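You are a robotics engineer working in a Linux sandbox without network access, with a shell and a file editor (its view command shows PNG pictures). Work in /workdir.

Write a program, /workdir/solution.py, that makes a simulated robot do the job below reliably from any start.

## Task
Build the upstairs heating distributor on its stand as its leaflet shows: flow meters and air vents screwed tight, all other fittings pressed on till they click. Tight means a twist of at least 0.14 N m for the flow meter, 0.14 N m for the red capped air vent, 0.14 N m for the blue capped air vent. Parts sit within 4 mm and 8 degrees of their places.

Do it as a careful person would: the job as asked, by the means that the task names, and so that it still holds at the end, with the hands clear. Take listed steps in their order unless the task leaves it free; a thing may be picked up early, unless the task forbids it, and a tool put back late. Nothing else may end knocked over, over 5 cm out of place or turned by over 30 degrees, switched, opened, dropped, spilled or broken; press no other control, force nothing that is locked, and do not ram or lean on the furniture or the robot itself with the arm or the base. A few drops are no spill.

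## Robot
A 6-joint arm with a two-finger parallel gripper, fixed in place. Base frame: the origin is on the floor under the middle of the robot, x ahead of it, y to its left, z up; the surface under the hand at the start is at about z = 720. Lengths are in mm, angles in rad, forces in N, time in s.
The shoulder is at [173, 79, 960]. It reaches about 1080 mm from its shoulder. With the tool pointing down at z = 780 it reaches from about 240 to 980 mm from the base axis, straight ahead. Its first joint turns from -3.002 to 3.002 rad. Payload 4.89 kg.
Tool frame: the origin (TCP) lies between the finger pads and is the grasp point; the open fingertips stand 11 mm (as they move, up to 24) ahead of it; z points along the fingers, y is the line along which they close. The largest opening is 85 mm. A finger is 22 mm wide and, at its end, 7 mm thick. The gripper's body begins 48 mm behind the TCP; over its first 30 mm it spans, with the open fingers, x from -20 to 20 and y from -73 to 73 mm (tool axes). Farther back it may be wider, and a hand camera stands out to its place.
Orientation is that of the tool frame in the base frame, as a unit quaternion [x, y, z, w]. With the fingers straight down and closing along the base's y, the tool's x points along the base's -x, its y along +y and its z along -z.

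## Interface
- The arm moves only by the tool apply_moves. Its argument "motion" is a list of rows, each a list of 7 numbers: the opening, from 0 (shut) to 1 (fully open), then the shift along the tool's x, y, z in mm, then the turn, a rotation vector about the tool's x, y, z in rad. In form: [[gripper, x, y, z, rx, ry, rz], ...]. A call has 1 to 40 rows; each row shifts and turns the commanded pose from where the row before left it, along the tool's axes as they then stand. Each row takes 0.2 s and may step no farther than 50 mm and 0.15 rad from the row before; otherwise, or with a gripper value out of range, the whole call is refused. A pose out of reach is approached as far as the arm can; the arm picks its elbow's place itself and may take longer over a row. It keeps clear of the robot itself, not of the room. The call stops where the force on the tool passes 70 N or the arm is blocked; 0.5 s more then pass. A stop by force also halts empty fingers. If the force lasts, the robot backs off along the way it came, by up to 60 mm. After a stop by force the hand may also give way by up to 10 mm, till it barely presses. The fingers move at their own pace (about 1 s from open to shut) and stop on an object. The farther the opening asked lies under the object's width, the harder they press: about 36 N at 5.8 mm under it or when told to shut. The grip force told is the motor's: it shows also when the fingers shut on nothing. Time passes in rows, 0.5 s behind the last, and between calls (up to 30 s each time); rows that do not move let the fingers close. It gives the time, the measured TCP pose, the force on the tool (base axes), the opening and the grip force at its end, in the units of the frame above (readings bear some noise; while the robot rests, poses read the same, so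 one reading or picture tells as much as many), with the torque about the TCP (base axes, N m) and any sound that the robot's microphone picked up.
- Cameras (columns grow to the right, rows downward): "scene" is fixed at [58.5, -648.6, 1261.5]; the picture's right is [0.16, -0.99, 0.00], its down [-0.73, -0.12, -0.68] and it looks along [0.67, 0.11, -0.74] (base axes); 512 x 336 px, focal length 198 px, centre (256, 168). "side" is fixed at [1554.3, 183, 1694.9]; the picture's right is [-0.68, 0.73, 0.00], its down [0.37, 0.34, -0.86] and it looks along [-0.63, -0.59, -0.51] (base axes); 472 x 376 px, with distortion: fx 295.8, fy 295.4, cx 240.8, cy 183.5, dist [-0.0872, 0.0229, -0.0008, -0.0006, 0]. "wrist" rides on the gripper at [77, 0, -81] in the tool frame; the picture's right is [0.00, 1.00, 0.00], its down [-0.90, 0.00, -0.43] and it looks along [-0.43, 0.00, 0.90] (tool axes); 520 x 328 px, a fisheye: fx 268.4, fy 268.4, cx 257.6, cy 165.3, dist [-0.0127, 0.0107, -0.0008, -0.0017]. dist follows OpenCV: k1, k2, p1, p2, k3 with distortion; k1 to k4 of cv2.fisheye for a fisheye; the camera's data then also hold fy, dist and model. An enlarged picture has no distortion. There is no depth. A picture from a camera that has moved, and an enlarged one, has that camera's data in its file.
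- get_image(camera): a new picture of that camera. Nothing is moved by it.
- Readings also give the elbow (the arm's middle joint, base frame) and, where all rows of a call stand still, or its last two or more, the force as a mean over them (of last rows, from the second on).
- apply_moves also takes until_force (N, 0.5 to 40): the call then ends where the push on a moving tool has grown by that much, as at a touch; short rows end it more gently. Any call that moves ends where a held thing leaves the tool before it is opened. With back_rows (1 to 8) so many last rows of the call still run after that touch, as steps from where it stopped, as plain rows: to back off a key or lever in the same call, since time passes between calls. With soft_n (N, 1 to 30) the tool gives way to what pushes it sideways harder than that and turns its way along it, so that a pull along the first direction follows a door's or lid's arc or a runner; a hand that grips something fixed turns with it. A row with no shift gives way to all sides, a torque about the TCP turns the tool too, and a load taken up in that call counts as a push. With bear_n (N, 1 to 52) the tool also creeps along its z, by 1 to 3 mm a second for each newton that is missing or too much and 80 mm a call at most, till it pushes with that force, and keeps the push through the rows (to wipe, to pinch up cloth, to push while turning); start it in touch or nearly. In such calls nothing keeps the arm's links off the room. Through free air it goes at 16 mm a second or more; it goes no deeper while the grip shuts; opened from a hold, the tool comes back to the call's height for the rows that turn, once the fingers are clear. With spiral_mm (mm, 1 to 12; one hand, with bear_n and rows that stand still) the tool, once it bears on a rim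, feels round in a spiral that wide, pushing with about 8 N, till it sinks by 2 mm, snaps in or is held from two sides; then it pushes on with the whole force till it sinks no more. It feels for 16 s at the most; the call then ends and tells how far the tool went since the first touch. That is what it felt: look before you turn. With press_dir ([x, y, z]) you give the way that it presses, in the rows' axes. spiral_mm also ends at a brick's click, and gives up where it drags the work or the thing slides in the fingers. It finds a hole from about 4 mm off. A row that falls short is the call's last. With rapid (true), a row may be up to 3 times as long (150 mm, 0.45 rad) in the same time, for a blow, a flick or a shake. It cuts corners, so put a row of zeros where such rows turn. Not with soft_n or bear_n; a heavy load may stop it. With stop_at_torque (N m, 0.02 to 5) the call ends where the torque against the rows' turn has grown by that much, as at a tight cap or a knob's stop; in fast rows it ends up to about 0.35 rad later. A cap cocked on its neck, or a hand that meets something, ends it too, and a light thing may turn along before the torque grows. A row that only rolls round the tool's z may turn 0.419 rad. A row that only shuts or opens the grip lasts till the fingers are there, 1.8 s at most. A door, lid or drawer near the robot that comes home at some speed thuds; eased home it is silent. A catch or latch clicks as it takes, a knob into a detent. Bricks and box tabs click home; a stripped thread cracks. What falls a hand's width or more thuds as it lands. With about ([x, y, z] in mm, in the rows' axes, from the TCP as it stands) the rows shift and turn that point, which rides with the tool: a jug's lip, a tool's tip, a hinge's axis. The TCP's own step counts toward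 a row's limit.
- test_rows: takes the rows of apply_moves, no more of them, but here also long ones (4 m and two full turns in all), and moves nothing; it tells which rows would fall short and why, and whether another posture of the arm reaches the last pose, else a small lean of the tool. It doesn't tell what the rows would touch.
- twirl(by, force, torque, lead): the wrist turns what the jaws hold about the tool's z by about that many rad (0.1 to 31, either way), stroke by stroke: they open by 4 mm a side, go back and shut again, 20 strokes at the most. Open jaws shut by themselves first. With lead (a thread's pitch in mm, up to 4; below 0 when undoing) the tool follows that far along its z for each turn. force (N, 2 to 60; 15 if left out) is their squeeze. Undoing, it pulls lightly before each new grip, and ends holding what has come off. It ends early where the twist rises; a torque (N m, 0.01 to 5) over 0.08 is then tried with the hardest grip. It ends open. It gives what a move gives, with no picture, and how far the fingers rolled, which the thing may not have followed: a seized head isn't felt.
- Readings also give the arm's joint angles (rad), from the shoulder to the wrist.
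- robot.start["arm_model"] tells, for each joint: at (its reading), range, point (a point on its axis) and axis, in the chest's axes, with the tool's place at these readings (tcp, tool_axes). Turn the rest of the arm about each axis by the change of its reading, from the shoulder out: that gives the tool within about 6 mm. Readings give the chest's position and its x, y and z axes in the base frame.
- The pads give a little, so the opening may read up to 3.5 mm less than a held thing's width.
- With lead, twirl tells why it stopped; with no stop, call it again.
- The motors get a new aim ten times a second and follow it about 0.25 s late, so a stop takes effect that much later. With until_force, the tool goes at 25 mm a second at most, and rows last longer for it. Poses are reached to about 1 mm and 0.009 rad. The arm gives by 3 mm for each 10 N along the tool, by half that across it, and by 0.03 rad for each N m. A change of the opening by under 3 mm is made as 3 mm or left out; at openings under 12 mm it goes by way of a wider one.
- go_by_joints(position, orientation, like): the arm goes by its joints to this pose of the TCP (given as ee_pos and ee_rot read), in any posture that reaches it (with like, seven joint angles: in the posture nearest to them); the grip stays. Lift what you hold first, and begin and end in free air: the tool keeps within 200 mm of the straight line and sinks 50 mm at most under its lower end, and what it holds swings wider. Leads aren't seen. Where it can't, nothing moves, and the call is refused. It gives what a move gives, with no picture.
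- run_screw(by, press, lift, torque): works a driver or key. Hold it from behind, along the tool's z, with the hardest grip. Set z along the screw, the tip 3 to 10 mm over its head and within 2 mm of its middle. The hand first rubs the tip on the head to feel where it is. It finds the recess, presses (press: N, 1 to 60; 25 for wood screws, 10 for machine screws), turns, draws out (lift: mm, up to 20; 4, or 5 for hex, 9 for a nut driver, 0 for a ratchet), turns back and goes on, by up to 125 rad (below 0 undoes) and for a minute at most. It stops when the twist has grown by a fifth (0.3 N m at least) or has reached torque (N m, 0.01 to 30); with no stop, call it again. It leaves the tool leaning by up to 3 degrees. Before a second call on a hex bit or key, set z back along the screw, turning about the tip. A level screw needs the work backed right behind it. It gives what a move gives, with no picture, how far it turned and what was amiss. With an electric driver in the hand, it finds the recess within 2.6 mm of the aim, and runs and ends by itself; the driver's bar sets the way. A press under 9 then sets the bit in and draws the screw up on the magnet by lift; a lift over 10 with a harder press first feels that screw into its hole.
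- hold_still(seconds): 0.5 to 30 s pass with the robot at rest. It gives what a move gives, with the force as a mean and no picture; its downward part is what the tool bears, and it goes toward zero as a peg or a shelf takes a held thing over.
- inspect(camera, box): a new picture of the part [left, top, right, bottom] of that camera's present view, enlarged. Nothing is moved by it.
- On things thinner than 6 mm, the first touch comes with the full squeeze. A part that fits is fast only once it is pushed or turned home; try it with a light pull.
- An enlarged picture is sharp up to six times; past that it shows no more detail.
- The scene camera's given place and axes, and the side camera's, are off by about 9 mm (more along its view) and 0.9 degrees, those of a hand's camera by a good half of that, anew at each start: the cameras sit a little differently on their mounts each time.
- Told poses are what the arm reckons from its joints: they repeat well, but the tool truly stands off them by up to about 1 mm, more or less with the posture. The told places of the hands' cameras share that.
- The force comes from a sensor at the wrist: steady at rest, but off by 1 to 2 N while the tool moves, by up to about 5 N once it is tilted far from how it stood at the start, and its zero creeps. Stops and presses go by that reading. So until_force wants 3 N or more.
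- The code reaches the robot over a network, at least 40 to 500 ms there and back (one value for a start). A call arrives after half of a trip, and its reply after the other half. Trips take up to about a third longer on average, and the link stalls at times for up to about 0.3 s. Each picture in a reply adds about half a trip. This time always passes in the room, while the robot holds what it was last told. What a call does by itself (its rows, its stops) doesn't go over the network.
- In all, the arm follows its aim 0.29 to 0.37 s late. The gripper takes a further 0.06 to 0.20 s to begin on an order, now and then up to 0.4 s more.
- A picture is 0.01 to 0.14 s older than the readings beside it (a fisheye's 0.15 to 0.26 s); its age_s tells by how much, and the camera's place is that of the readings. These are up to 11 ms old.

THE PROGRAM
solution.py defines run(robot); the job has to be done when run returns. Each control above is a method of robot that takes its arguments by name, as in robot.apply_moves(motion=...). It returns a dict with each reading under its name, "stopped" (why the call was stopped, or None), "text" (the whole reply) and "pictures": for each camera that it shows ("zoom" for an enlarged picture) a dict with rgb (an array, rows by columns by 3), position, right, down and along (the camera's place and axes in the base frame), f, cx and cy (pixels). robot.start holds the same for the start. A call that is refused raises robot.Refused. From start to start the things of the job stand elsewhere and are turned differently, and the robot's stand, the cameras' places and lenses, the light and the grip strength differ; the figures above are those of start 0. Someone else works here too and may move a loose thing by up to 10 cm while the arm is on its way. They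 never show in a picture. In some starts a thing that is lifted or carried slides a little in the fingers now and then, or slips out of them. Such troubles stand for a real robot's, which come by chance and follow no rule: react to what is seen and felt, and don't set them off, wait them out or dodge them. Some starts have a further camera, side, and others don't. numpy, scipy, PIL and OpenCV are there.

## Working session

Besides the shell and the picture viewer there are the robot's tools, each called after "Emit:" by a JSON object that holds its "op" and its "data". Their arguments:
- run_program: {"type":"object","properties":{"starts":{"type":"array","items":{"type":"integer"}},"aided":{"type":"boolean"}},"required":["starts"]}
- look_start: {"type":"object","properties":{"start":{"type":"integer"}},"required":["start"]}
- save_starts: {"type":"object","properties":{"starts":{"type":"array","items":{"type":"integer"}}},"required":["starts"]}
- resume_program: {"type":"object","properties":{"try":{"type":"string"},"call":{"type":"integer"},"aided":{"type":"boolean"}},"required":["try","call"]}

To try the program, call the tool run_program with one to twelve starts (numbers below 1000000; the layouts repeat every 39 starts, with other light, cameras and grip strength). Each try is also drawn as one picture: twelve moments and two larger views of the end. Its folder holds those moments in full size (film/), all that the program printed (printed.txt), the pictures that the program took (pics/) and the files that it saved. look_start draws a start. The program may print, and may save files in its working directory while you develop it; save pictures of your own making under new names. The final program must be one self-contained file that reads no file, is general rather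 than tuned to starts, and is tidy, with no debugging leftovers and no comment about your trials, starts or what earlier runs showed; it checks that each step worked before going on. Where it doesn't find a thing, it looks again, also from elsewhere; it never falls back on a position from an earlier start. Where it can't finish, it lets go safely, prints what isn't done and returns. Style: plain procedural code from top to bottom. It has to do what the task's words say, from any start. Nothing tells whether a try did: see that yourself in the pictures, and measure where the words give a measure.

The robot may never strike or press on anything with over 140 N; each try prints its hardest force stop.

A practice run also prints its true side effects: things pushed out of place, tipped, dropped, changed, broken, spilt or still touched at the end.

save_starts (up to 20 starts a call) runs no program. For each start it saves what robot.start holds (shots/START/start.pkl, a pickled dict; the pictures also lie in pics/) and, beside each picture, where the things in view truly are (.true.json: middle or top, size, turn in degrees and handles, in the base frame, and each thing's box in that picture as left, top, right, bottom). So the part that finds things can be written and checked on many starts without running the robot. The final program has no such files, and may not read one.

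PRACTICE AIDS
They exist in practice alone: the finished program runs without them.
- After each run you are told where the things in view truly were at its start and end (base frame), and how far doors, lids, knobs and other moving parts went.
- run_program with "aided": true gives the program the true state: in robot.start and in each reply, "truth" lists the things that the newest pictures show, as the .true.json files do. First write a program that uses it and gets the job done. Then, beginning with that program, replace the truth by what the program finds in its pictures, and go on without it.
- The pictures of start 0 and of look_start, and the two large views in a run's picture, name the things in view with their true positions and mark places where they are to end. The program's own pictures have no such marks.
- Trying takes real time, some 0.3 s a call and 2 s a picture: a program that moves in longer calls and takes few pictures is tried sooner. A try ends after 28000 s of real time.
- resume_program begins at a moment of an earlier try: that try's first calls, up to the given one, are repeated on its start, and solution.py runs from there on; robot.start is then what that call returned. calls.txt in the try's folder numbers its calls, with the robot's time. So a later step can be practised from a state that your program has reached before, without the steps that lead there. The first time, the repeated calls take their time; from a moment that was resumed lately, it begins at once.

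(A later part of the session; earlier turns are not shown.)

```bash
cd /workdir && cat src/c_vision.py
```

```text
# -------------------------------------------------------------------------------------------------------- vision

EDGE = 5            # a millimetre of matching outline counts as much as this many square millimetres of paint

# The pitches at which each family can come to rest, the most usual first, and the paints that give the kinds away.
PITCHES = {'clip': (0, np.pi / 2, np.pi), 'vent': (np.pi / 2, 0), 'meter': (np.pi / 2, 0, 102 * DEG),
           'actuator': (np.pi / 2, 0, np.pi), 'handle': (np.pi / 2, 0, np.pi), 'dial': (0, np.pi / 2, np.pi, 64 * DEG)}
SEED_PAINTS = {RED: ('meter', 'red vent', 'red handle'), BLUE: ('blue vent', 'blue handle'), BLACK: ('clip',),
               WHITE: ('actuator', 'red dial', 'blue dial')}


def new_view(picture):
    """A picture with its camera, its paints and the hand's pose and opening at the time."""
    told = np.eye(4)
    told[:3, :3] = Rotation.from_matrix(np.c_[picture['right'], picture['down'], picture['along']]).as_matrix()
    told[:3, 3] = picture['position']
    lens = np.array([[picture['f'], 0, picture['cx'] - .5], [0, picture['f'], picture['cy'] - .5], [0, 0, 1]])
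    rgb = np.ascontiguousarray(picture['rgb'], np.uint8)
    paints = paints_of(rgb, picture['f'] / max(told[2, 3] - TOP, 100))
    return SimpleNamespace(rgb=rgb, told=told, lens=lens, paints=paints, tool=S.tool, width=S.width)


def paints_of(rgb, scale):
    """How much each pixel looks like each paint, from 0 to 100, judged against the green of the table near it."""
    smooth = cv2.GaussianBlur(rgb.astype(np.float32), (0, 0), .8)
    r, g, b = np.log(smooth + 6).transpose(2, 0, 1)
    green, warm = 2 * g - r - b, r - b
    glare = ramp(smooth[..., 0], 225, 240) * ramp(r - g, -.01, .01)
    greenish = (green > .14) & (green < .55) & (g > 3.7) & (glare < .5)
    if S.tint is None:      # the table is the coolest of all that is greenish
        S.tint = [.25, np.quantile(np.append(warm[greenish], .15), .3), 5]
    table = greenish & (abs(warm - S.tint[1]) < .12)
    if table.mean() > .08:
        S.tint = [np.median(value[table]) for value in (green, warm, g)]
    window = (int(80 * scale),) * 2
    level = (cv2.blur(g * table, window) + .02 * S.tint[2]) / (cv2.blur(table.astype(np.float32), window) + .02)
    red = ramp(-green, .05, .22) * ramp(r - g, .06, .14)
    green, light = green / S.tint[0], g - level
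    bright = np.maximum(ramp(light, .25, .4), glare)
    faded = S.tint[1] * (1 - bright)        # a colour cast fades where the picture is bright
    warm = warm - warm.clip(np.minimum(faded, S.tint[1]), np.maximum(faded, S.tint[1]))
    plain = (1 - ramp(abs(warm), .13, .26)) * (1 - red)
    neutral = plain * (1 - ramp(green - .15 * ramp(-light, .1, .4), .35, .7))
    dark = (1 - ramp(light, -1.05, -.7)) * (1 - ramp(abs(warm), .25, .45))
    paints = np.zeros(g.shape + (8,), np.float32)
    paints[..., GREEN] = (plain - neutral) * (1 - dark) * (1 - bright)
    paints[..., RED] = red
    paints[..., BLUE] = ramp(-warm, .16, .36)
    paints[..., BRASS] = np.maximum(ramp(warm, .13, .26), glare * ramp(warm, -.04, .04)) * (1 - red)
    paints[..., WHITE] = np.maximum(neutral * (.6 * ramp(light, -.7, -.3) + .4 * ramp(light, 0, .2)), plain * bright)
    paints[..., GREY] = neutral * ramp(light, -1.2, -.8) * (1 - .6 * ramp(light, 0, .2))
    paints[..., BLACK] = np.maximum(neutral * (1 - .45 * ramp(light, -.35, -.1) - .55 * ramp(light, -.08, .1)), dark)
    paints[..., ANY] = .5 - .5 * paints[..., GREEN]
    return (100 * paints).astype(np.int8)


def camera(view):
    return view.told @ S.mount_fix


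def pixels(view, points):
    seen = placed(inv(camera(view)), points) @ view.lens.T
    return seen[..., :2] / np.maximum(seen[..., 2:], 1)


def rays(view, uv):
    return unit(np.c_[uv, np.ones(len(uv))] @ inv(view.lens).T @ camera(view)[:3, :3].T)


def outline(view, solids, grow=0):
    """Which pixels of a view the solids cover."""
    mask = np.zeros(view.rgb.shape[:2], np.uint8)
    for corners, _ in solids:
        fill(mask, pixels(view, corners), 1)
    return cv2.dilate(mask, np.ones((2 * grow + 1, 2 * grow + 1), np.uint8)) > 0


def hand_outline(view):
    return outline(view, solids_of(hand_shape(view.width), view.tool), int(view.lens[0, 0] / 90))


def sample(view, image, points):
    """An image's values at the pixels where a view sees the points (rows by columns by 3); 0 outside."""
    uv = pixels(view, points).astype(np.float32)
    return cv2.remap(image.astype(np.float32), uv[..., 0], uv[..., 1], cv2.INTER_LINEAR)


def edges_of(rgb, scale):
    """How much of an edge lies between each pixel and its neighbour below, and its neighbour to the right."""
    blur = max(.6, scale / 3)
    smooth = cv2.GaussianBlur(np.log(rgb + np.float32(25)), (0, 0), blur)
    down, right = (norm(np.diff(smooth, axis=axis, append=smooth.take([-1], axis)), axis=2) for axis in (0, 1))
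    slope = np.hypot(down, right) + 1e-6
    strength = slope / (slope + .2 / (blur + .6)) - .2
    return strength * down / slope, strength * right / slope


def off_ground(view):
    """Which pixels of a view look past the table's edge, or at something large that stands on it."""
    plane = (view.lens @ (inv(camera(view)) @ S.map_pose)[:3])[:, [0, 1, 3]] * (CELL, CELL, 1)
    return cv2.warpPerspective(S.ground.astype(np.uint8), plane, view.rgb.shape[1::-1]) == 0


def evidence(view, shape, pose, others, margin):
    """The part of a view around a shape: its edges, and each pixel's gain if a paint covers what is expected there."""
    corners = placed(pose, np.vstack([corners for corners, _ in shape]))
    eye = camera(view)[:3, 3]
    scale = view.lens[0, 0] / norm(corners.mean(0) - eye)
    uv = pixels(view, corners)
    size = np.array(view.rgb.shape[1::-1])
    low = np.clip(uv.min(0) - margin * scale, 0, size - 2).astype(int)
    high = np.clip(uv.max(0) + margin * scale, low + 2, size).astype(int)
    window = np.s_[low[1]:high[1], low[0]:high[0]]
    ground, floor = np.full(view.rgb.shape[:2], GREEN, np.uint8), corners[:, 2].min() + 13
    for solid, paint in sorted(others, key=top_of):
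        if solid[:, 2].max() < floor:
            fill(ground, pixels(view, solid), paint)
    ground = ground[window][..., None]
    paints = view.paints[window].astype(np.int16)
    expected = np.take_along_axis(paints, ground, 2)
    gain = np.zeros(paints.shape[:2] + (9,), np.int16)
    gain[..., :ANY] = paints[..., :ANY] - expected - (100 - expected - paints[..., :ANY]).clip(0) // 4
    gain[..., ANY] = ((50 - 1.5 * expected) * (ground == GREEN))[..., 0]
    if shape is SHAPES['actuator']:     # its small blue spot tells best which way it points
        gain[..., BLUE] = 5 * (paints[..., BLUE] - 35)
    if others:
        unknown = off_ground(view)[window] & (ground[..., 0] == GREEN)
        gain[unknown, WHITE:], paints[unknown] = 0, 0
    shown = ~(hand_outline(view) | outline(view, [solid for solid in others if top_of(solid) > floor], 1))[window]
    own = sorted({paint for _, paint in shape} - {ANY, GREY})
    return SimpleNamespace(gain=(gain * shown[..., None]).ravel(), shown=shown,
                           cells=np.arange(0, gain.size, 9).reshape(shown.shape),
                           edges=[edge * shown for edge in edges_of(view.rgb[window], scale)],
                           alike=(paints * (np.arange(8) != ground))[..., own].max(-1),
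                           eye=eye, lens=view.lens @ inv(camera(view))[:3], low=low, scale=scale)


def drawing(patch, shape, pose):
    """The paints that a shape would show in a patch of a view; 8 where it doesn't reach."""
    image = np.full(patch.cells.shape, 8, np.uint8)
    lens, eye = patch.lens @ pose, (patch.eye - pose[:3, 3]) @ pose[:3, :3]
    across = np.array([0, shape is not STAND, 1])       # the axes along which its solids can hide each other
    for corners, paint in sorted(shape, key=lambda solid: -(solid[0].sum(0) / len(solid[0]) - eye) ** 2 @ across):
        seen = corners @ lens[:, :3].T + lens[:, 3]
        fill(image, seen[:, :2] / seen[:, 2:] - patch.low, paint)
    return image


def score(patches, shape, pose):
    """How well a shape's paints and edges match the patches, in square millimetres."""
    total = 0
    for patch in patches:
        image = drawing(patch, shape, pose)
        down, right = patch.edges
        edges = down[:-1][image[1:] != image[:-1]].sum() + right[:, :-1][image[:, 1:] != image[:, :-1]].sum()
        total += patch.gain.take(patch.cells + image).sum() / 100 / patch.scale ** 2 + EDGE * edges / patch.scale
    return total


def quality(patches, shape, pose):
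    """How well a shape explains the views: inside its outline and round it, where its paints must end; up to 1 each."""
    inside, around, area = [np.zeros(1)], [np.zeros(1)], 0
    for patch in patches:
        image = drawing(patch, shape, pose)
        gap = cv2.distanceTransform((image == 8).astype(np.uint8), cv2.DIST_L2, 3) / patch.scale
        inside.append(patch.gain.take(patch.cells + image)[(image < ANY) & patch.shown])
        around.append(100 - patch.alike[(gap > 2) & (gap < 6) & patch.shown])
        area += (image < ANY).sum()
    inside, around = np.concatenate(inside), np.concatenate(around)
    return inside.sum() / max(len(inside), area / 2) / 100, around.mean() / 100


def fit(patches, shape, pose, step, finest, free=(0, 1, 5), axes=np.eye(3)):
    """Shifts (0, 1, 2) and turns (3, 4, 5) a shape along and about the axes till it matches the patches best."""
    corners = np.vstack([corners for corners, _ in shape])
    centre, lever = (corners.min(0) + corners.max(0)) / 2, np.ptp(corners, axis=0).max() / 3
    best = score(patches, shape, pose)
    for _ in range(60):
        moved = False
        for way, sign in product(free, (1, -1)):
            trial = pose.copy()
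            if way < 3:
                trial[:3, 3] += sign * step * axes[:, way]
            else:
                trial[:3, :3] = Rotation.from_rotvec(sign * step / lever * axes[:, way - 3]).as_matrix() @ pose[:3, :3]
                trial[:3, 3] += (pose - trial)[:3, :3] @ centre
            value = score(patches, shape, trial)
            if value > best:
                best, pose, moved = value, trial, True
        if not moved:
            step /= 2
            if step < finest:
                break
    return pose, best


def crossing(a, b, uv_a, uv_b):
    """Where the rays through matching pixels of two views come closest, and by how much they miss each other."""
    eye_a, eye_b, ray_a, ray_b = camera(a)[:3, 3], camera(b)[:3, 3], rays(a, uv_a), rays(b, uv_b)
    across = np.cross(ray_a, ray_b)
    square = (across ** 2).sum(1) + 1e-9
    along = (np.cross(eye_b - eye_a, ray_b) * across).sum(1) / square
    return eye_a + ray_a * along[:, None], across @ (eye_b - eye_a) / np.sqrt(square)


def calibrate(views):
    """Finds how the camera sits on the wrist: rays to the same feature must meet, on the table if it lies there."""
    sift = cv2.SIFT_create(900, contrastThreshold=.012, enable_precise_upscale=True)
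    features = [sift.detectAndCompute(cv2.cvtColor(view.rgb, cv2.COLOR_RGB2GRAY), np.uint8(~hand_outline(view)))
                for view in views]
    pairs = []
    for (a, (spots_a, looks_a)), (b, (spots_b, looks_b)) in combinations(zip(views, features), 2):
        if min(len(spots_a), len(spots_b)) < 20 or not 60 < norm((a.told - b.told)[:3, 3]) < 420:
            continue
        matches = [m for m, n in cv2.BFMatcher().knnMatch(looks_a, looks_b, k=2) if m.distance < .7 * n.distance]
        if len(matches) >= 12:
            uv_a = np.array([spots_a[m.queryIdx].pt for m in matches])
            uv_b = np.array([spots_b[m.trainIdx].pt for m in matches])
            points, miss = crossing(a, b, uv_a, uv_b)
            good = (abs(miss) < 25) & (points[:, 2] > TOP - 70) & (points[:, 2] < TOP + 280)
            pairs.append((a, b, uv_a[good], uv_b[good]))

    if not pairs:
        return np.inf

    def misses(fix, levelling):
        S.mount_fix = frame(*fix)
        points, miss = map(np.concatenate, zip(*[crossing(*pair) for pair in pairs]))
        height = points[:, 2] - TOP
        return np.r_[miss, levelling * np.where(height < 6, height, height - 12.2).clip(-5, 5)]

    fix = np.zeros(6)
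    for width, levelling in ((3, 0), (1, 0), (.4, .15)):
        fix = least_squares(misses, fix, loss='cauchy', f_scale=width, x_scale=[1, 1, 1, .003, .003, .003],
                            args=(levelling,), ftol=1e-5).x
    return np.median(abs(np.split(misses(fix, 0), 2)[0]))


def blobs(mask):
    """Middle, direction, length and width of each patch of a map."""
    count, labels = cv2.connectedComponents(mask.astype(np.uint8))
    found = []
    for label in range(1, count):
        points = np.argwhere(labels == label)[:, ::-1] * CELL
        if len(points) > 8:
            axes = np.linalg.eigh(np.cov(points.T))[1]
            low, high = np.quantile(points @ axes, (.01, .99), 0)
            found.append((axes @ (low + high) / 2, axes[:, 1], *(high - low + CELL)[::-1]))
    return found


def plane_under(view):
    """A grid of points under a view, at the height of the stand's board."""
    x, y = np.meshgrid(*camera(view)[:2, 3, None] + np.arange(-750, 750, CELL))
    return np.dstack([x, y, np.full(x.shape, TOP + 12)])


def spot_stand(view):
    """The stand's rough pose from its red and its blue label, or None."""
    plane = plane_under(view)
    labels = []
    for paint in (RED, BLUE):
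        mask = cv2.morphologyEx((sample(view, view.paints[..., paint], plane) > 25).astype(np.uint8),
                                cv2.MORPH_CLOSE, np.ones((7, 7), np.uint8))
        labels.append([(centre + plane[0, 0, :2], way) for centre, way, length, width in blobs(mask)
                       if 45 < length < 100 and width < 32])
    best, stand = .35, None
    for (red, red_way), (blue, blue_way) in product(*labels):
        across = unit(red - blue)
        if abs(norm(red - blue) - 83) < 12 and abs(across @ red_way) + abs(across @ blue_way) < .4:
            pose = frame(*(red - 12 * across), TOP, np.arctan2(-across[0], across[1]))
            patches = [evidence(view, STAND, pose, [], 30)]
            pose = fit(patches, STAND, pose, 4, 1)[0]
            if quality(patches, STAND, pose)[0] > best:
                best, stand = quality(patches, STAND, pose)[0], pose
    return stand


def fit_bar(bar, pose, views, free):
    """A bar's pose, and how well it matches: by the rings and studs of its ports, or by all of it if it has rolled."""
    marks, others = (bar_as_seen(bar.kind), known_solids(bar)) if rolled(pose) else (SHAPES[bar.kind][:8], [])
    patches = [evidence(view, marks, pose, others, 16) for view in views]
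    pose = fit(patches, marks, pose, 2, .05, (*free, 3) if rolled(pose) else free, levelled(pose)[:3, :3])[0]
    if abs(pose[2, 2]) < .2:        # so near to its side, it lies flat on it
        pose = pose @ frame(z=16, roll=np.arctan(pose[2, 2] / pose[2, 1])) @ frame(z=-16)
    return pose, quality(patches, marks, pose)[0]


def bar_lines(kind, views):
    """Level poses along which a bar may lie: its rings and stripes make a streak 185 mm long at their true height."""
    lines = []
    for view, height in product(views, range(30, 120, 15)):
        mask = sample(view, view.paints[..., SHAPES[kind][0][1]], S.grid + height * UP) > 40
        streaks = blobs(cv2.morphologyEx(mask.astype(np.uint8), cv2.MORPH_CLOSE, np.ones((15, 15), np.uint8)))
        lines += [S.map_pose @ frame(*centre, height, np.arctan2(*way[::-1]))
                  for centre, way, length, width in streaks if 165 < length < 195 and width < 70]
    return np.reshape(lines, (-1, 4, 4))


def spot_bar(bar, views):
    """A loose bar's pose, or None. It is tried along the lines that most views agree on, turned and rolled all ways."""
    shape, lines = bar_as_seen(bar.kind), bar_lines(bar.kind, views)
    lines = lines[max(norm((lines - lines[:, None])[..., :2, 3], axis=-1) < 60, key=sum, default=[])]
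    near = len(lines) and (views if len(views) <= 4 else best_views(views, lines[:, :3, 3].mean(0), 4))
    if not near:
        return None
    patches = [evidence(view, shape, frame(*lines[0, :2, 3], TOP + 16), known_solids(), 200) for view in near]
    fits = []
    for roll in np.array([0, 45, -45, 70, -70, 90, -90, 115, -115]) * DEG:
        turns = frame(z=-16, yaw=BOTH_WAYS[:, None]) @ frame(y=(-10, 0, 10), roll=roll) @ frame(z=-16)
        guesses = (lines[::len(lines) // 8 + 1, None, None] @ turns).reshape(-1, 4, 4)
        guess = max(guesses, key=lambda guess: score(patches, shape, guess))
        fits.append(fit(patches, shape, guess, 4, 1, range(6), levelled(guess)[:3, :3]))
    pose = max(fits, key=lambda fitted: fitted[1])[0]
    pose, match = fit_bar(bar, pose if rolled(pose) else levelled(pose), near, (0, 1, 2, 5))
    return pose if match > .17 else None


def best_views(views, point, count):
    """The views that show a point most closely and steeply, clear of the hand and of the picture's edges."""
    ranked = []
    for view in views:
        ray = camera(view)[:3, 3] - point
        uv = pixels(view, point + 35 * np.array([[0, 0, 0], [1, 0, 0], [-1, 0, 0], [0, 1, 0], [0, -1, 0]])).astype(int)
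        if (uv >= 0).all() and (uv < view.rgb.shape[1::-1]).all() and not hand_outline(view)[uv[:, 1], uv[:, 0]].any():
            line = point + np.linspace(.2, .8, 25)[:, None] * ray
            if (line[:, 2] - TOP > S.clutter[cells_of(line)]).all():
                ranked.append((unit(ray)[2] ** 3 * np.sqrt(view.lens[0, 0] / norm(ray)), len(ranked), view))
    return [view for _, _, view in sorted(ranked, reverse=True)[:count]]


def stereo_points(a, b):
    """The surface points that two neighbouring views agree on."""
    eye_a, eye_b = camera(a), camera(b)
    baseline, right = norm((eye_b - eye_a)[:3, 3]), unit((eye_b - eye_a)[:3, 3])
    down = unit(np.cross((eye_a + eye_b)[:3, 2], right))
    axes = np.c_[right, down, np.cross(right, down)]
    lens = np.array([[330, 0, 540], [0, 330, 330], [0, 0, 1.]])
    images = [cv2.warpPerspective(view.rgb * ~hand_outline(view)[..., None],
                                  lens @ axes.T @ eye[:3, :3] @ inv(view.lens), (880, 660))
              for view, eye in ((a, eye_a), (b, eye_b))]
    matcher = cv2.StereoSGBM_create(0, 16 * int(baseline / 9.6 + 1), 5, P1=600, P2=3200, disp12MaxDiff=1,
                                    preFilterCap=31, uniquenessRatio=12, speckleWindowSize=200, speckleRange=2,
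                                    mode=cv2.STEREO_SGBM_MODE_SGBM_3WAY)
    shift = matcher.compute(*images) / 16
    v, u = np.nonzero((shift > 20) & (cv2.erode(images[0].max(2), np.ones((7, 7), np.uint8)) > 0))
    depth = 330 * baseline / shift[v, u]
    return eye_a[:3, 3] + (np.c_[u, v, np.ones(len(u))] @ inv(lens).T * depth[:, None]) @ axes.T


def bare_table(view, points):
    """For each point (rows by columns by 3), whether the view sees the table's green through it."""
    return sample(view, cv2.erode(((view.paints[..., GREEN] > 75) & ~hand_outline(view)).astype(np.uint8),
                                  np.ones((2, 2), np.uint8)), points) > .99


def map_clutter(views):
    """Maps the height of all that stands on the table, and where the table is bare."""
    heights = [np.zeros(S.grid.shape[:2], np.float32)] * 2
    for a, b in zip(views, views[1:]):
        if 50 < norm((a.told - b.told)[:3, 3]) < 190 and norm(turn_between(a.told, b.told)) < .7:
            points = stereo_points(a, b)
            points = points[(points[:, 2] > TOP + 6) & (points[:, 2] < TOP + 330)]
            points = np.resize(points, (len(points) // 100 + 1, 100, 3))
            points = points[sum(bare_table(view, points) for view in views) == 0]
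            heights.append(np.zeros_like(heights[0]))
            np.maximum.at(heights[-1], cells_of(points), points[:, 2] - TOP)
    near = [cv2.dilate(height, np.ones((3, 3), np.uint8)) for height in heights]
    agreed = [height * (sum((abs(other - height) < 6 + height / 15) & (other > 0) for other in near) >= 2)
              for height in heights]
    S.clutter = cv2.morphologyEx(np.max(agreed, 0), cv2.MORPH_CLOSE, np.ones((3, 3), np.uint8))
    tall = cv2.morphologyEx(S.clutter * (S.clutter > 70), cv2.MORPH_CLOSE, np.ones((13, 13), np.uint8))
    S.bare = sum(bare_table(view, S.grid) for view in views) >= 1
    S.bare = cv2.morphologyEx(S.bare.astype(np.uint8), cv2.MORPH_CLOSE, np.ones((3, 3), np.uint8)) > 0
    patches = cv2.connectedComponents(cv2.erode(S.bare.astype(np.uint8), np.ones((5, 5), np.uint8)))[1]
    table = np.zeros(S.bare.shape, np.uint8)
    fill(table, np.argwhere((patches > 0) & (np.bincount(patches.ravel())[patches] > 1500))[:, ::-1], 1)
    S.table = table > 0
    S.bare &= S.table
    S.ground = S.table & (cv2.morphologyEx(S.bare.astype(np.uint8), cv2.MORPH_CLOSE, np.ones((33, 33), np.uint8)) > 0)
    S.clutter = np.max([S.clutter, tall, np.float32(25) * (S.table & ~S.bare)], 0)
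    S.clutter[(gap_to(height_map(solids_of(STAND, S.stand)) > 0) < 10) & (S.clutter < 110)] = 0
    S.clutter[distance_out(S.grid) < 215] = 0


def map_leaflets():
    """Maps each steep flat slope in the clutter as a whole board, from its foot to its top edge."""
    count, labels = cv2.connectedComponents(((S.clutter > 70) & S.table).astype(np.uint8))
    cells = np.dstack([*np.indices(labels.shape), np.ones(labels.shape)])
    for tall in (labels == label for label in range(1, count) if (labels == label).sum() > 500):
        plane = least_squares(lambda plane: cells[tall] @ plane - S.clutter[tall], (0, 0, 150), loss='soft_l1').x
        slope, along = (cells @ plane).astype(np.float32), cells @ (-plane[1], plane[0], 0)
        flat = tall & (abs(slope - S.clutter) < 8)
        if flat.sum() > .5 * tall.sum() and norm(plane[:2]) > CELL:
            ends, top = np.quantile(along[flat], (.001, .999)), np.quantile(slope[flat], .998)
            board = (along == along.clip(*ends)) & (slope == slope.clip(0, top))
            S.clutter[board] = S.leaflets[board] = slope[board]
            S.ground[board] = S.bare[board] = False


def map_other_work():
    """Glass and thin things escape the stereo views, so a crowded area far from the stand counts as tall."""
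    foreign = (S.clutter > 0) & S.table & (norm(S.grid - S.stand[:3, 3], axis=-1) > 530)
    inside = gap_to(gap_to(foreign) > 200) > 208
    S.clutter[inside], S.bare[inside] = S.clutter[inside].clip(145), False


def seeds(views, paint):
    """Points over the table where the views show a lump of a paint, with bare table near it and nothing known on it."""
    total, weight, green = np.zeros((3,) + S.grid.shape[:2], np.float32)
    plane = np.dstack([S.grid[..., :2], level_under(S.grid) + 20])
    solids = known_solids()[1:]
    for view in views:
        shown = ~hand_outline(view) & ~outline(view, solids)
        trust = sample(view, shown, plane) * unit(camera(view)[:3, 3] - plane)[..., 2] ** 16
        total += trust * sample(view, view.paints[..., paint], plane)
        green += trust * sample(view, np.maximum(view.paints[..., GREEN], view.paints[..., BRASS]), plane)
        weight += trust
    lumps = cv2.GaussianBlur(total / (weight + 1e-4), (0, 0), 6 / CELL)
    peaks = (lumps > 20) & (lumps == cv2.dilate(lumps, np.ones((11, 11), np.uint8))) & (S.clutter < 70)
    peaks &= (cv2.blur(green, (33, 33)) > 25 * cv2.blur(weight, (33, 33))) & (gap_to(S.table) < 15)
    peaks &= norm(plane - S.stand[:3, 3], axis=-1) < 680
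    return plane[peaks]


def anchor_of(kind):
    """The middle of the paint by which a kind is spotted, in its own axes."""
    paint = next(paint for paint, kinds in SEED_PAINTS.items() if kind in kinds)
    return next(corners.mean(0) for corners, own in SHAPES[kind] if own == paint)


def match_part(kind, seed, views, others, likely=None):
    """The resting pose of a kind that fits the views best near a seed. A likely pitch wins a close contest."""
    shape, pitches = SHAPES[kind], PITCHES[family(kind)]
    likely = pitches[0] if likely is None else likely
    level = level_under([seed])[0]
    patches = [evidence(view, shape, resting(kind, *seed[:2], 0, 0, level), others, 40) for view in views]
    fits = []
    for pitch in pitches:
        spins = 1 if pitch % np.pi == 0 and family(kind) not in ('clip', 'handle') else 16
        guesses = resting(kind, 0, 0, np.arange(spins) * np.pi / 8, pitch, level)
        guesses[:, :2, 3] += seed[:2] - placed(guesses, [anchor_of(kind)])[:, 0, :2]
        usual = abs(pitch - likely) < .1
        for alike in np.array_split(guesses, min(spins, 4 if usual else 2)):
            pose, value = fit(patches, shape, max(alike, key=lambda guess: score(patches, shape, guess)), 3, .7)
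            fits.append((value * (1 if usual else .9), len(fits), pose))
    pose, value = fit(patches, shape, max(fits)[2], .7, .12)
    (inside, around), value = quality(patches, shape, pose), value / len(views)
    remote = ramp(norm((pose - S.stand)[:3, 3]), 450, 650)
    trust = (min(value / 1300, 1) + inside + 4 * around - 2 - remote) * (inside > .2) * (around > .7)
    return SimpleNamespace(kind=kind, pose=pose, score=value, trust=trust, views=len(views), quality=(inside, around))


def match_on_seat(part, seat, views):
    """The pose that fits the views best for a fitting that stands on or over a seat, and how well it fits."""
    shape = SHAPES[part.kind]
    patches = [evidence(view, shape, seat, known_solids(part), 20) for view in views]
    pose = fit(patches, shape, seat @ frame(z=3), 2, .2, (0, 1, 2))[0]
    return pose, quality(patches, shape, pose)[0] * (norm((pose - seat)[:2, 3]) < 6)


def along_needle(kind, pose, views):
    """A part's pose; that of an upright dial is turned so that its x runs along its red needle."""
    if family(kind) != 'dial' or pose[2, 2] < .9:
        return pose
    turns, radii = np.meshgrid(np.arange(360) * DEG, np.arange(4, 12))
    face = placed(pose, np.dstack([radii * np.cos(turns), radii * np.sin(turns), np.full(radii.shape, 28)]))
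    red = sum(sample(view, (view.rgb[..., 0] + 9.) / (view.rgb[..., 1] + 9.), face) for view in views).sum(0)
    return pose @ frame(yaw=np.convolve(np.tile(red, 3), np.hanning(15), 'same')[360:720].argmax() * DEG)


def spot_fittings(views, wary):
    """Gives poses to the missing fittings that the views show, and tells which matches are left over.

    Wary, it asks more where a close look has found none. A part that has been held is not a stranger: a look-alike
    that lay far from the stand from the first.
    """
    missing = [part for part in S.parts if part.pose is None]
    others, found = known_solids(), []
    for paint, kinds in SEED_PAINTS.items():
        kinds = [kind for kind in kinds if any(part.kind == kind for part in missing)]
        for seed in seeds(views, paint) if kinds else []:
            near = best_views(views, seed, 3)
            found += [match_part(kind, seed, near, others) for kind in kinds if near]
    distinct, beside_tall = [], gap_to(S.clutter > 150) < 15
    for match in sorted(found, key=lambda match: -match.score):
        doubt = .3 * sum(norm(middle(match) - place) < 25 for place in S.refuted)
        if (match.trust > 2.5 + wary * doubt and not beside_tall[cells_of(middle(match))]
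                and all(norm(middle(match) - middle(other)) > 22 for other in distinct)):
            match.trust -= doubt + .4 * (match.views == 1)
            distinct.append(match)
    for match in sorted(distinct, key=lambda match: -match.trust):
        strange = any(other.kind == match.kind and norm(middle(other) - middle(match)) < 20 for other in S.strangers)
        for part in missing:
            if part.kind == match.kind and part.pose is None and not (strange and part.handled):
                part.pose = match.pose
                break
    return [match for match in distinct if not any(part.pose is match.pose for part in missing)]
```

```bash
cd /workdir && cat src/g_work.py
```

```text
# ------------------------------------------------------------------------------------------------------ handling

THREAD_PITCH, THREAD_TURN, TIGHT = 2, 18.5, .2      # mm, rad from the first bite to the stop, N m
SHIFTS = (0, 1.5, -1.5, 3, -3)                      # where a thing is tried that doesn't go in at once
RIM = 9.5                                           # a fitting that stops higher over its seat is on the stud's rim


def take(move, view):
    """Comes down over a part, shuts the fingers on it and lifts it."""
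    part, grasp = move.part, move.grasp
    S.opening, part.misses = grasp.across + grasp.spare, part.misses + 1
    travel(backed_off(part.pose @ grasp.pose, STANDOFF))
    confirm(part, [view, picture(165 if family(part.kind) == 'bar' else 130)])
    goal = part.pose @ grasp.pose
    if norm(turn_between(S.aim, goal)) > .4:
        raise RuntimeError(f'the {part.kind} is not turned as it seemed')
    sweep(backed_off(goal, STANDOFF - 10))
    if lower(goal, 7, 3) > 2.5:
        raise RuntimeError(f'a finger met something beside the {part.kind}')
    grip(grasp.width - 8)
    if not grasp.width - 4.5 < S.width < grasp.across + 2.5:
        grip(max(S.width + 8, grasp.across + grasp.spare))
        refute(part)
        raise RuntimeError(f'the fingers did not shut on the {part.kind} as they should')
    missed = (inv(S.tool) @ goal)[:3, 3]
    S.held, S.hold, part.handled = part, frame(missed[0], 0, missed[2]) @ inv(grasp.held), True
    back_off(STANDOFF)
    part.misses = 0


def let_go(pose):
    """Opens the fingers, leaves the load at a pose and rises."""
    S.held.pose, S.held = pose, None
    grip(S.width + 10)
    back_off(STANDOFF)


def bring(goal):
    """Carries the load over a pose and tells where the tool has to go to put it there."""
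    travel(backed_off(goal @ inv(S.hold), 45 if family(S.held.kind) == 'bar' else 30))
    S.heard = ''
    return goal @ inv(S.hold)


def set_down(pose):
    """Puts the load down on the table."""
    goal = bring(pose)
    if lower(goal, 4, 6, 5) > 7 and lower(goal, 8, 6, 5) > 7 and pose is not S.held.pose:
        S.clutter = np.maximum(S.clutter, height_map(solids_of(SHAPES[S.held.kind], pose)))
        raise RuntimeError(f'something lies where the {S.held.kind} was to go')
    let_go(pose)


def hop_down(goal, force, beyond, hop=7):
    """Lifts the load a little, moves it over a goal close by and lowers it there. Tells how far above it ends."""
    if height_over(goal) < 25:
        sweep(backed_off(goal, height_over(goal) + hop))
    return lower(goal, force, 12, beyond)


def feel_along(goal, way, rim):
    """Lowers the load gently, and while it stops on a rim, again a little to either side. Ends at the deepest goal."""
    heights = []
    for shift in SHIFTS:
        heights.append(hop_down(frame(*shift * way) @ goal, 10, 8))
        if heights[-1] < rim:
            break
    deepest = frame(*SHIFTS[np.argmin(heights)] * way) @ goal
    if min(heights) < heights[-1]:
        hop_down(deepest, 10, 8)
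    return deepest


def lay_in(bar):
    """Lowers a bar into its cradles, feeling along where a collar catches on one of them."""
    seat = next(seat_pose(seat) for seat in SEATS if seat[0] == bar.kind)
    feel_along(bring(seat), seat[:3, 0], 3.5)
    let_go(seat)
    bar.fitted = measure_bar(bar, seat)
    if not bar.fitted:
        raise RuntimeError(f'the {bar.kind} does not lie right in its cradles')


def push(part, stroke):
    """Pushes a fitting along the table. It then has to be found again."""
    travel(backed_off(stroke.start, STANDOFF))
    if lower(stroke.start, 6, 6) < 3:
        expected = frame(*stroke.length * stroke.way) @ part.pose
        S.clutter = np.maximum(S.clutter, height_map(solids_of(SHAPES[part.kind], expected)))
        part.pose, part.last_seen = None, middle(part) + stroke.length * stroke.way
        follow(frame(*np.outer(stroke.way, np.arange(3, stroke.length + 16, 3))) @ stroke.start, until_force=6)
        sweep(frame(*-8 * stroke.way) @ S.aim)
    back_off(STANDOFF)


def nudge(part):
    """Pushes a fitting with the shut fingertips to where it can be taken. Tells whether there was a way."""
    part.misses = 0
    stroke = family(part.kind) != 'bar' and finger_stroke(part)
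    if not stroke or stroke.cost == np.inf:
        return False
    grip(0)
    push(part, stroke)
    return True


def clicked():
    return max(S.heard.rfind('snap'), S.heard.rfind('click')) > S.heard.rfind('pop')


def find_stud(goal):
    """Lowers the load onto its stud, feeling round if it stops on the rim. Gives the tool's goal as it was felt."""
    if lower(goal, 10, 15, 3) < RIM or clicked():
        return goal
    follow(np.array([S.aim] * 3), bear_n=10, spiral_mm=5, press_dir=(-UP @ S.aim[:3, :3]).tolist())
    if height_over(goal) > RIM + 1 and not clicked():
        raise RuntimeError(f'the {S.held.kind} did not find its stud')
    return backed_off(S.tool, -height_over(goal))


def push_home(part, seat):
    """Pushes with the shut fingertips on the top of a fitting that sits on its seat."""
    top = placed(seat, [(0, 0, 16 if family(part.kind) == 'handle' else 2 * MIDDLE[part.kind][2])])[0]
    goal = frame(*top - S.aim[:3, 3]) @ S.aim @ frame(z=-finger_reach(0))
    grip(0)
    sweep(backed_off(goal, 20))
    lower(goal, 38, 8, 18)
    back_off(STANDOFF)


def press_on(part, seat):
    """Presses the load onto its seat till it clicks; with the fingertips if it slides in the grip first.

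    A clip has no stud to guide it: it is felt over its cradle, and pressed at several places along the bar.
    """
    clip, goal = part.kind == 'clip', bring(seat)
    goal = feel_along(goal, seat[:3, 1], 7.5) if clip else find_stud(goal)
    for shift in SHIFTS if clip else [0]:
        if not clicked():
            hop_down(frame(*shift * seat[:3, 0]) @ goal, 26, 11, 7 if clip else 3)
    if height_over(goal) > 7 and not clicked():
        raise RuntimeError(f'the {part.kind} does not go down on its seat')
    let_go(seat)
    if not clicked():
        push_home(part, seat)
    part.fitted = clicked()
    if not part.fitted:
        raise RuntimeError(f'the {part.kind} did not click')


def twirl(by):
    """Turns the fitting on its thread. Tells whether the twist has grown till it is tight."""
    note(S.robot.twirl(by=by, force=15, torque=TIGHT, lead=THREAD_PITCH * np.sign(by)))
    S.opening = S.width
    return 'torque asked for' in (S.reply['stopped'] or '')


def screw_on(part, seat):
    """Sets the load on its thread and turns it till it is tight. One that binds early is turned back off."""
    goal, wide = find_stud(bring(seat)), S.width + 10
    S.held, part.pose, rolled = None, seat, 0
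    for by in (3, 31, 31):
        tight = twirl(by)
        rolled += S.reply['fingers rolled']
        if tight:
            break
        S.opening = max(S.width, wide)
        height = goal[2, 3] + max(THREAD_TURN - rolled, 0) * THREAD_PITCH / (2 * np.pi)
        move_freely(np.array([S.aim, backed_off(S.aim, height - S.aim[2, 3])]))
    part.fitted = tight and rolled > .6 * THREAD_TURN
    if tight and not part.fitted:
        twirl(-rolled - 2)
        grip(wide)
    back_off(STANDOFF)
    if not part.fitted:
        raise RuntimeError(f'the {part.kind} did not screw down')


def carry_out(move, view):
    kind = family(move.part.kind)
    take(move, view)
    if not move.final:
        set_down(move.goal)
        if kind == 'bar':       # it rolls as it is let go
            move.part.pose, move.part.last_seen = None, middle(move.part)
    elif kind == 'bar':
        lay_in(move.part)
    elif kind in SCREWED:
        screw_on(move.part, move.goal)
    else:
        press_on(move.part, move.goal)


def move_part(part, seat, move):
    """Looks at a part, plans its move anew from what is seen, and makes it. Tells whether there was a way.

    One that has escaped the fingers again and again is pushed elsewhere instead.
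    """
    view = recheck(part, part.pose @ move.grasp.pose if move else None)
    if not view or (part.misses > 2 and nudge(part)):
        return True
    move = plan(part, seat)
    if move:
        carry_out(move, view)
    return bool(move)


def recover():
    """Gets the hand empty and clear after a setback.

    A bar that it holds goes on the stand, and a fitting back where it was; if that keeps failing, straight down.
    """
    back_off(STANDOFF)
    if hindered():          # the elbow rises as the hand comes up and in
        follow(in_steps(posture_of(S.aim) + np.outer((0, 1), (0, -60, 100, 0, 0, 0)), 47, .14))
    if S.held and S.upsets > 2:
        lower(backed_off(S.aim, TOP - S.aim[2, 3]), 5, 30)
        let_go(S.tool @ S.hold)
    elif S.held and family(S.held.kind) == 'bar' and abs(S.hold[1, 1]) > .9:
        lay_in(S.held)
    elif S.held:
        set_down(S.held.pose)
    S.upsets = 0


def mislaid():
    """The parts that have gone from where they were last seen and haven't been looked for yet."""
    return [part for part in S.parts if part.pose is None and part.last_seen is not None]


def around(part, radius):
    """A loose part and the others within a radius of it, the nearest first."""
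    parts = sorted(loose_parts(), key=lambda other: norm(middle(other) - middle(part)))
    return [other for other in parts if norm(middle(other) - middle(part)) < radius]


def make_room(part, radius):
    """Moves the nearest loose fitting round a part away. Tells whether there was one that could be moved."""
    for other in around(part, radius)[1:]:
        move = plan(other)
        if move and norm((move.goal - other.pose)[:2, 3]) > 45 and move_part(other, None, move):
            return True
    return False


def work_on(part, seat, move):
    """Makes a part's next move or, if the fingers can't get at it, makes way for that."""
    if not (move_part(part, seat, move) or make_room(part, 130) or any(map(nudge, around(part, 60)))):
        raise RuntimeError(f'the fingers find no way to the {part.kind}')


def advance(seat):
    """Does the next thing that it takes to fill a seat."""
    kind, pose = seat[0], seat_pose(seat)
    loose = [part for part in loose_parts() if part.kind == kind]
    if mislaid() or not loose:
        search((mislaid() + [part for part in S.parts if part.kind == kind and part.pose is None])[0])
        return
    options = [(part, plan(part, pose)) for part in loose]
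    part, move = min(options, key=lambda option: option[1].cost if option[1] else np.inf)
    work_on(part, pose, move)


def draw_in():
    """Does the next thing that it takes to get all fittings near, by hand or with the return bar as a rake."""
    bar = S.parts[1]
    if mislaid() or not bar.fitted:
        advance(SEATS[1])
        return
    far = sorted(filter(lies_far, loose_parts()), key=lambda part: distance_out(middle(part)))
    for part in far:
        move = plan_fetching(part)
        if move and move_part(part, None, move):
            return
    if not recheck(far[0], None) or plan_fetching(far[0]):
        return
    move = plan_raking(bar, far[0])
    if (move is None or move.cost > 12) and make_room(far[0], 170):
        return
    move = move or next(filter(None, (plan_raking(bar, part) for part in far[1:])), None)
    if move is None:
        raise RuntimeError(f'the {far[0].kind} is out of reach')
    bar.fitted = False
    view = recheck(bar, bar.pose @ move.grasp.pose)
    if view:
        take(move, view)
        for part in far:
            map_room(part)
            stroke = bar_stroke(part, S.hold)
            if stroke.cost < max(move.cost + 2, 13):
                push(part, stroke)
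        lay_in(bar)


def persist(action, done, attempts):
    """Repeats an action till it is done, recovering from each setback. Tells whether it got done."""
    for _ in range(attempts):
        try:
            if S.upsets:
                recover()
            if done():
                return True
            action()
        except (RuntimeError, S.robot.Refused) as setback:
            print(f'Setback: {setback}.')
            S.upsets += 1
            S.setbacks.append(S.heading_for)
    return done()


def clear_site():
    """Moves the loose fittings away that the distributor would hem in."""
    for part in loose_parts():
        persist(lambda: search(mislaid()[0]) if mislaid() else work_on(part, None, plan(part)),
                lambda: not mislaid() and (part.pose is None or not hemmed_in(part)), 6)


def fill_seat(seat):
    return persist(lambda: advance(seat), lambda: is_filled(seat), 14)


def assemble():
    """Goes through the leaflet's steps, and tells whether all got done. No step is begun before the last is whole."""
    for step in STEPS:
        clear_site()
        left_over = [seat for seat in step if not fill_seat(seat)]
        if not all(map(fill_seat, left_over)):
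            return False
        if step is STEPS[0]:
            persist(draw_in, lambda: S.parts[1].fitted and not mislaid() and not any(map(lies_far, loose_parts())), 32)
            if not fill_seat(SEATS[1]):
                return False
    return True


def run(robot):
    S.robot, S.held, S.opening, S.heard, S.upsets, S.setbacks = robot, None, 85, '', 0, []
    S.tint, S.mount_fix, S.strangers, S.refuted, S.surveyed = None, np.eye(4), [], [], False
    S.parts = [SimpleNamespace(kind=kind, pose=None, last_seen=None, handled=False, fitted=False, misses=0, scans=0)
               for kind, _, _ in SEATS]
    note(robot.start)
    S.heading_for = S.tool
    done = persist(survey, lambda: S.surveyed, 3) and assemble()
    persist(rise, lambda: S.aim[2, 3] > TOP + 400, 5)
    if not done:
        print('Not done. Still to be put on:', ', '.join(part.kind for part in S.parts if not part.fitted))
```

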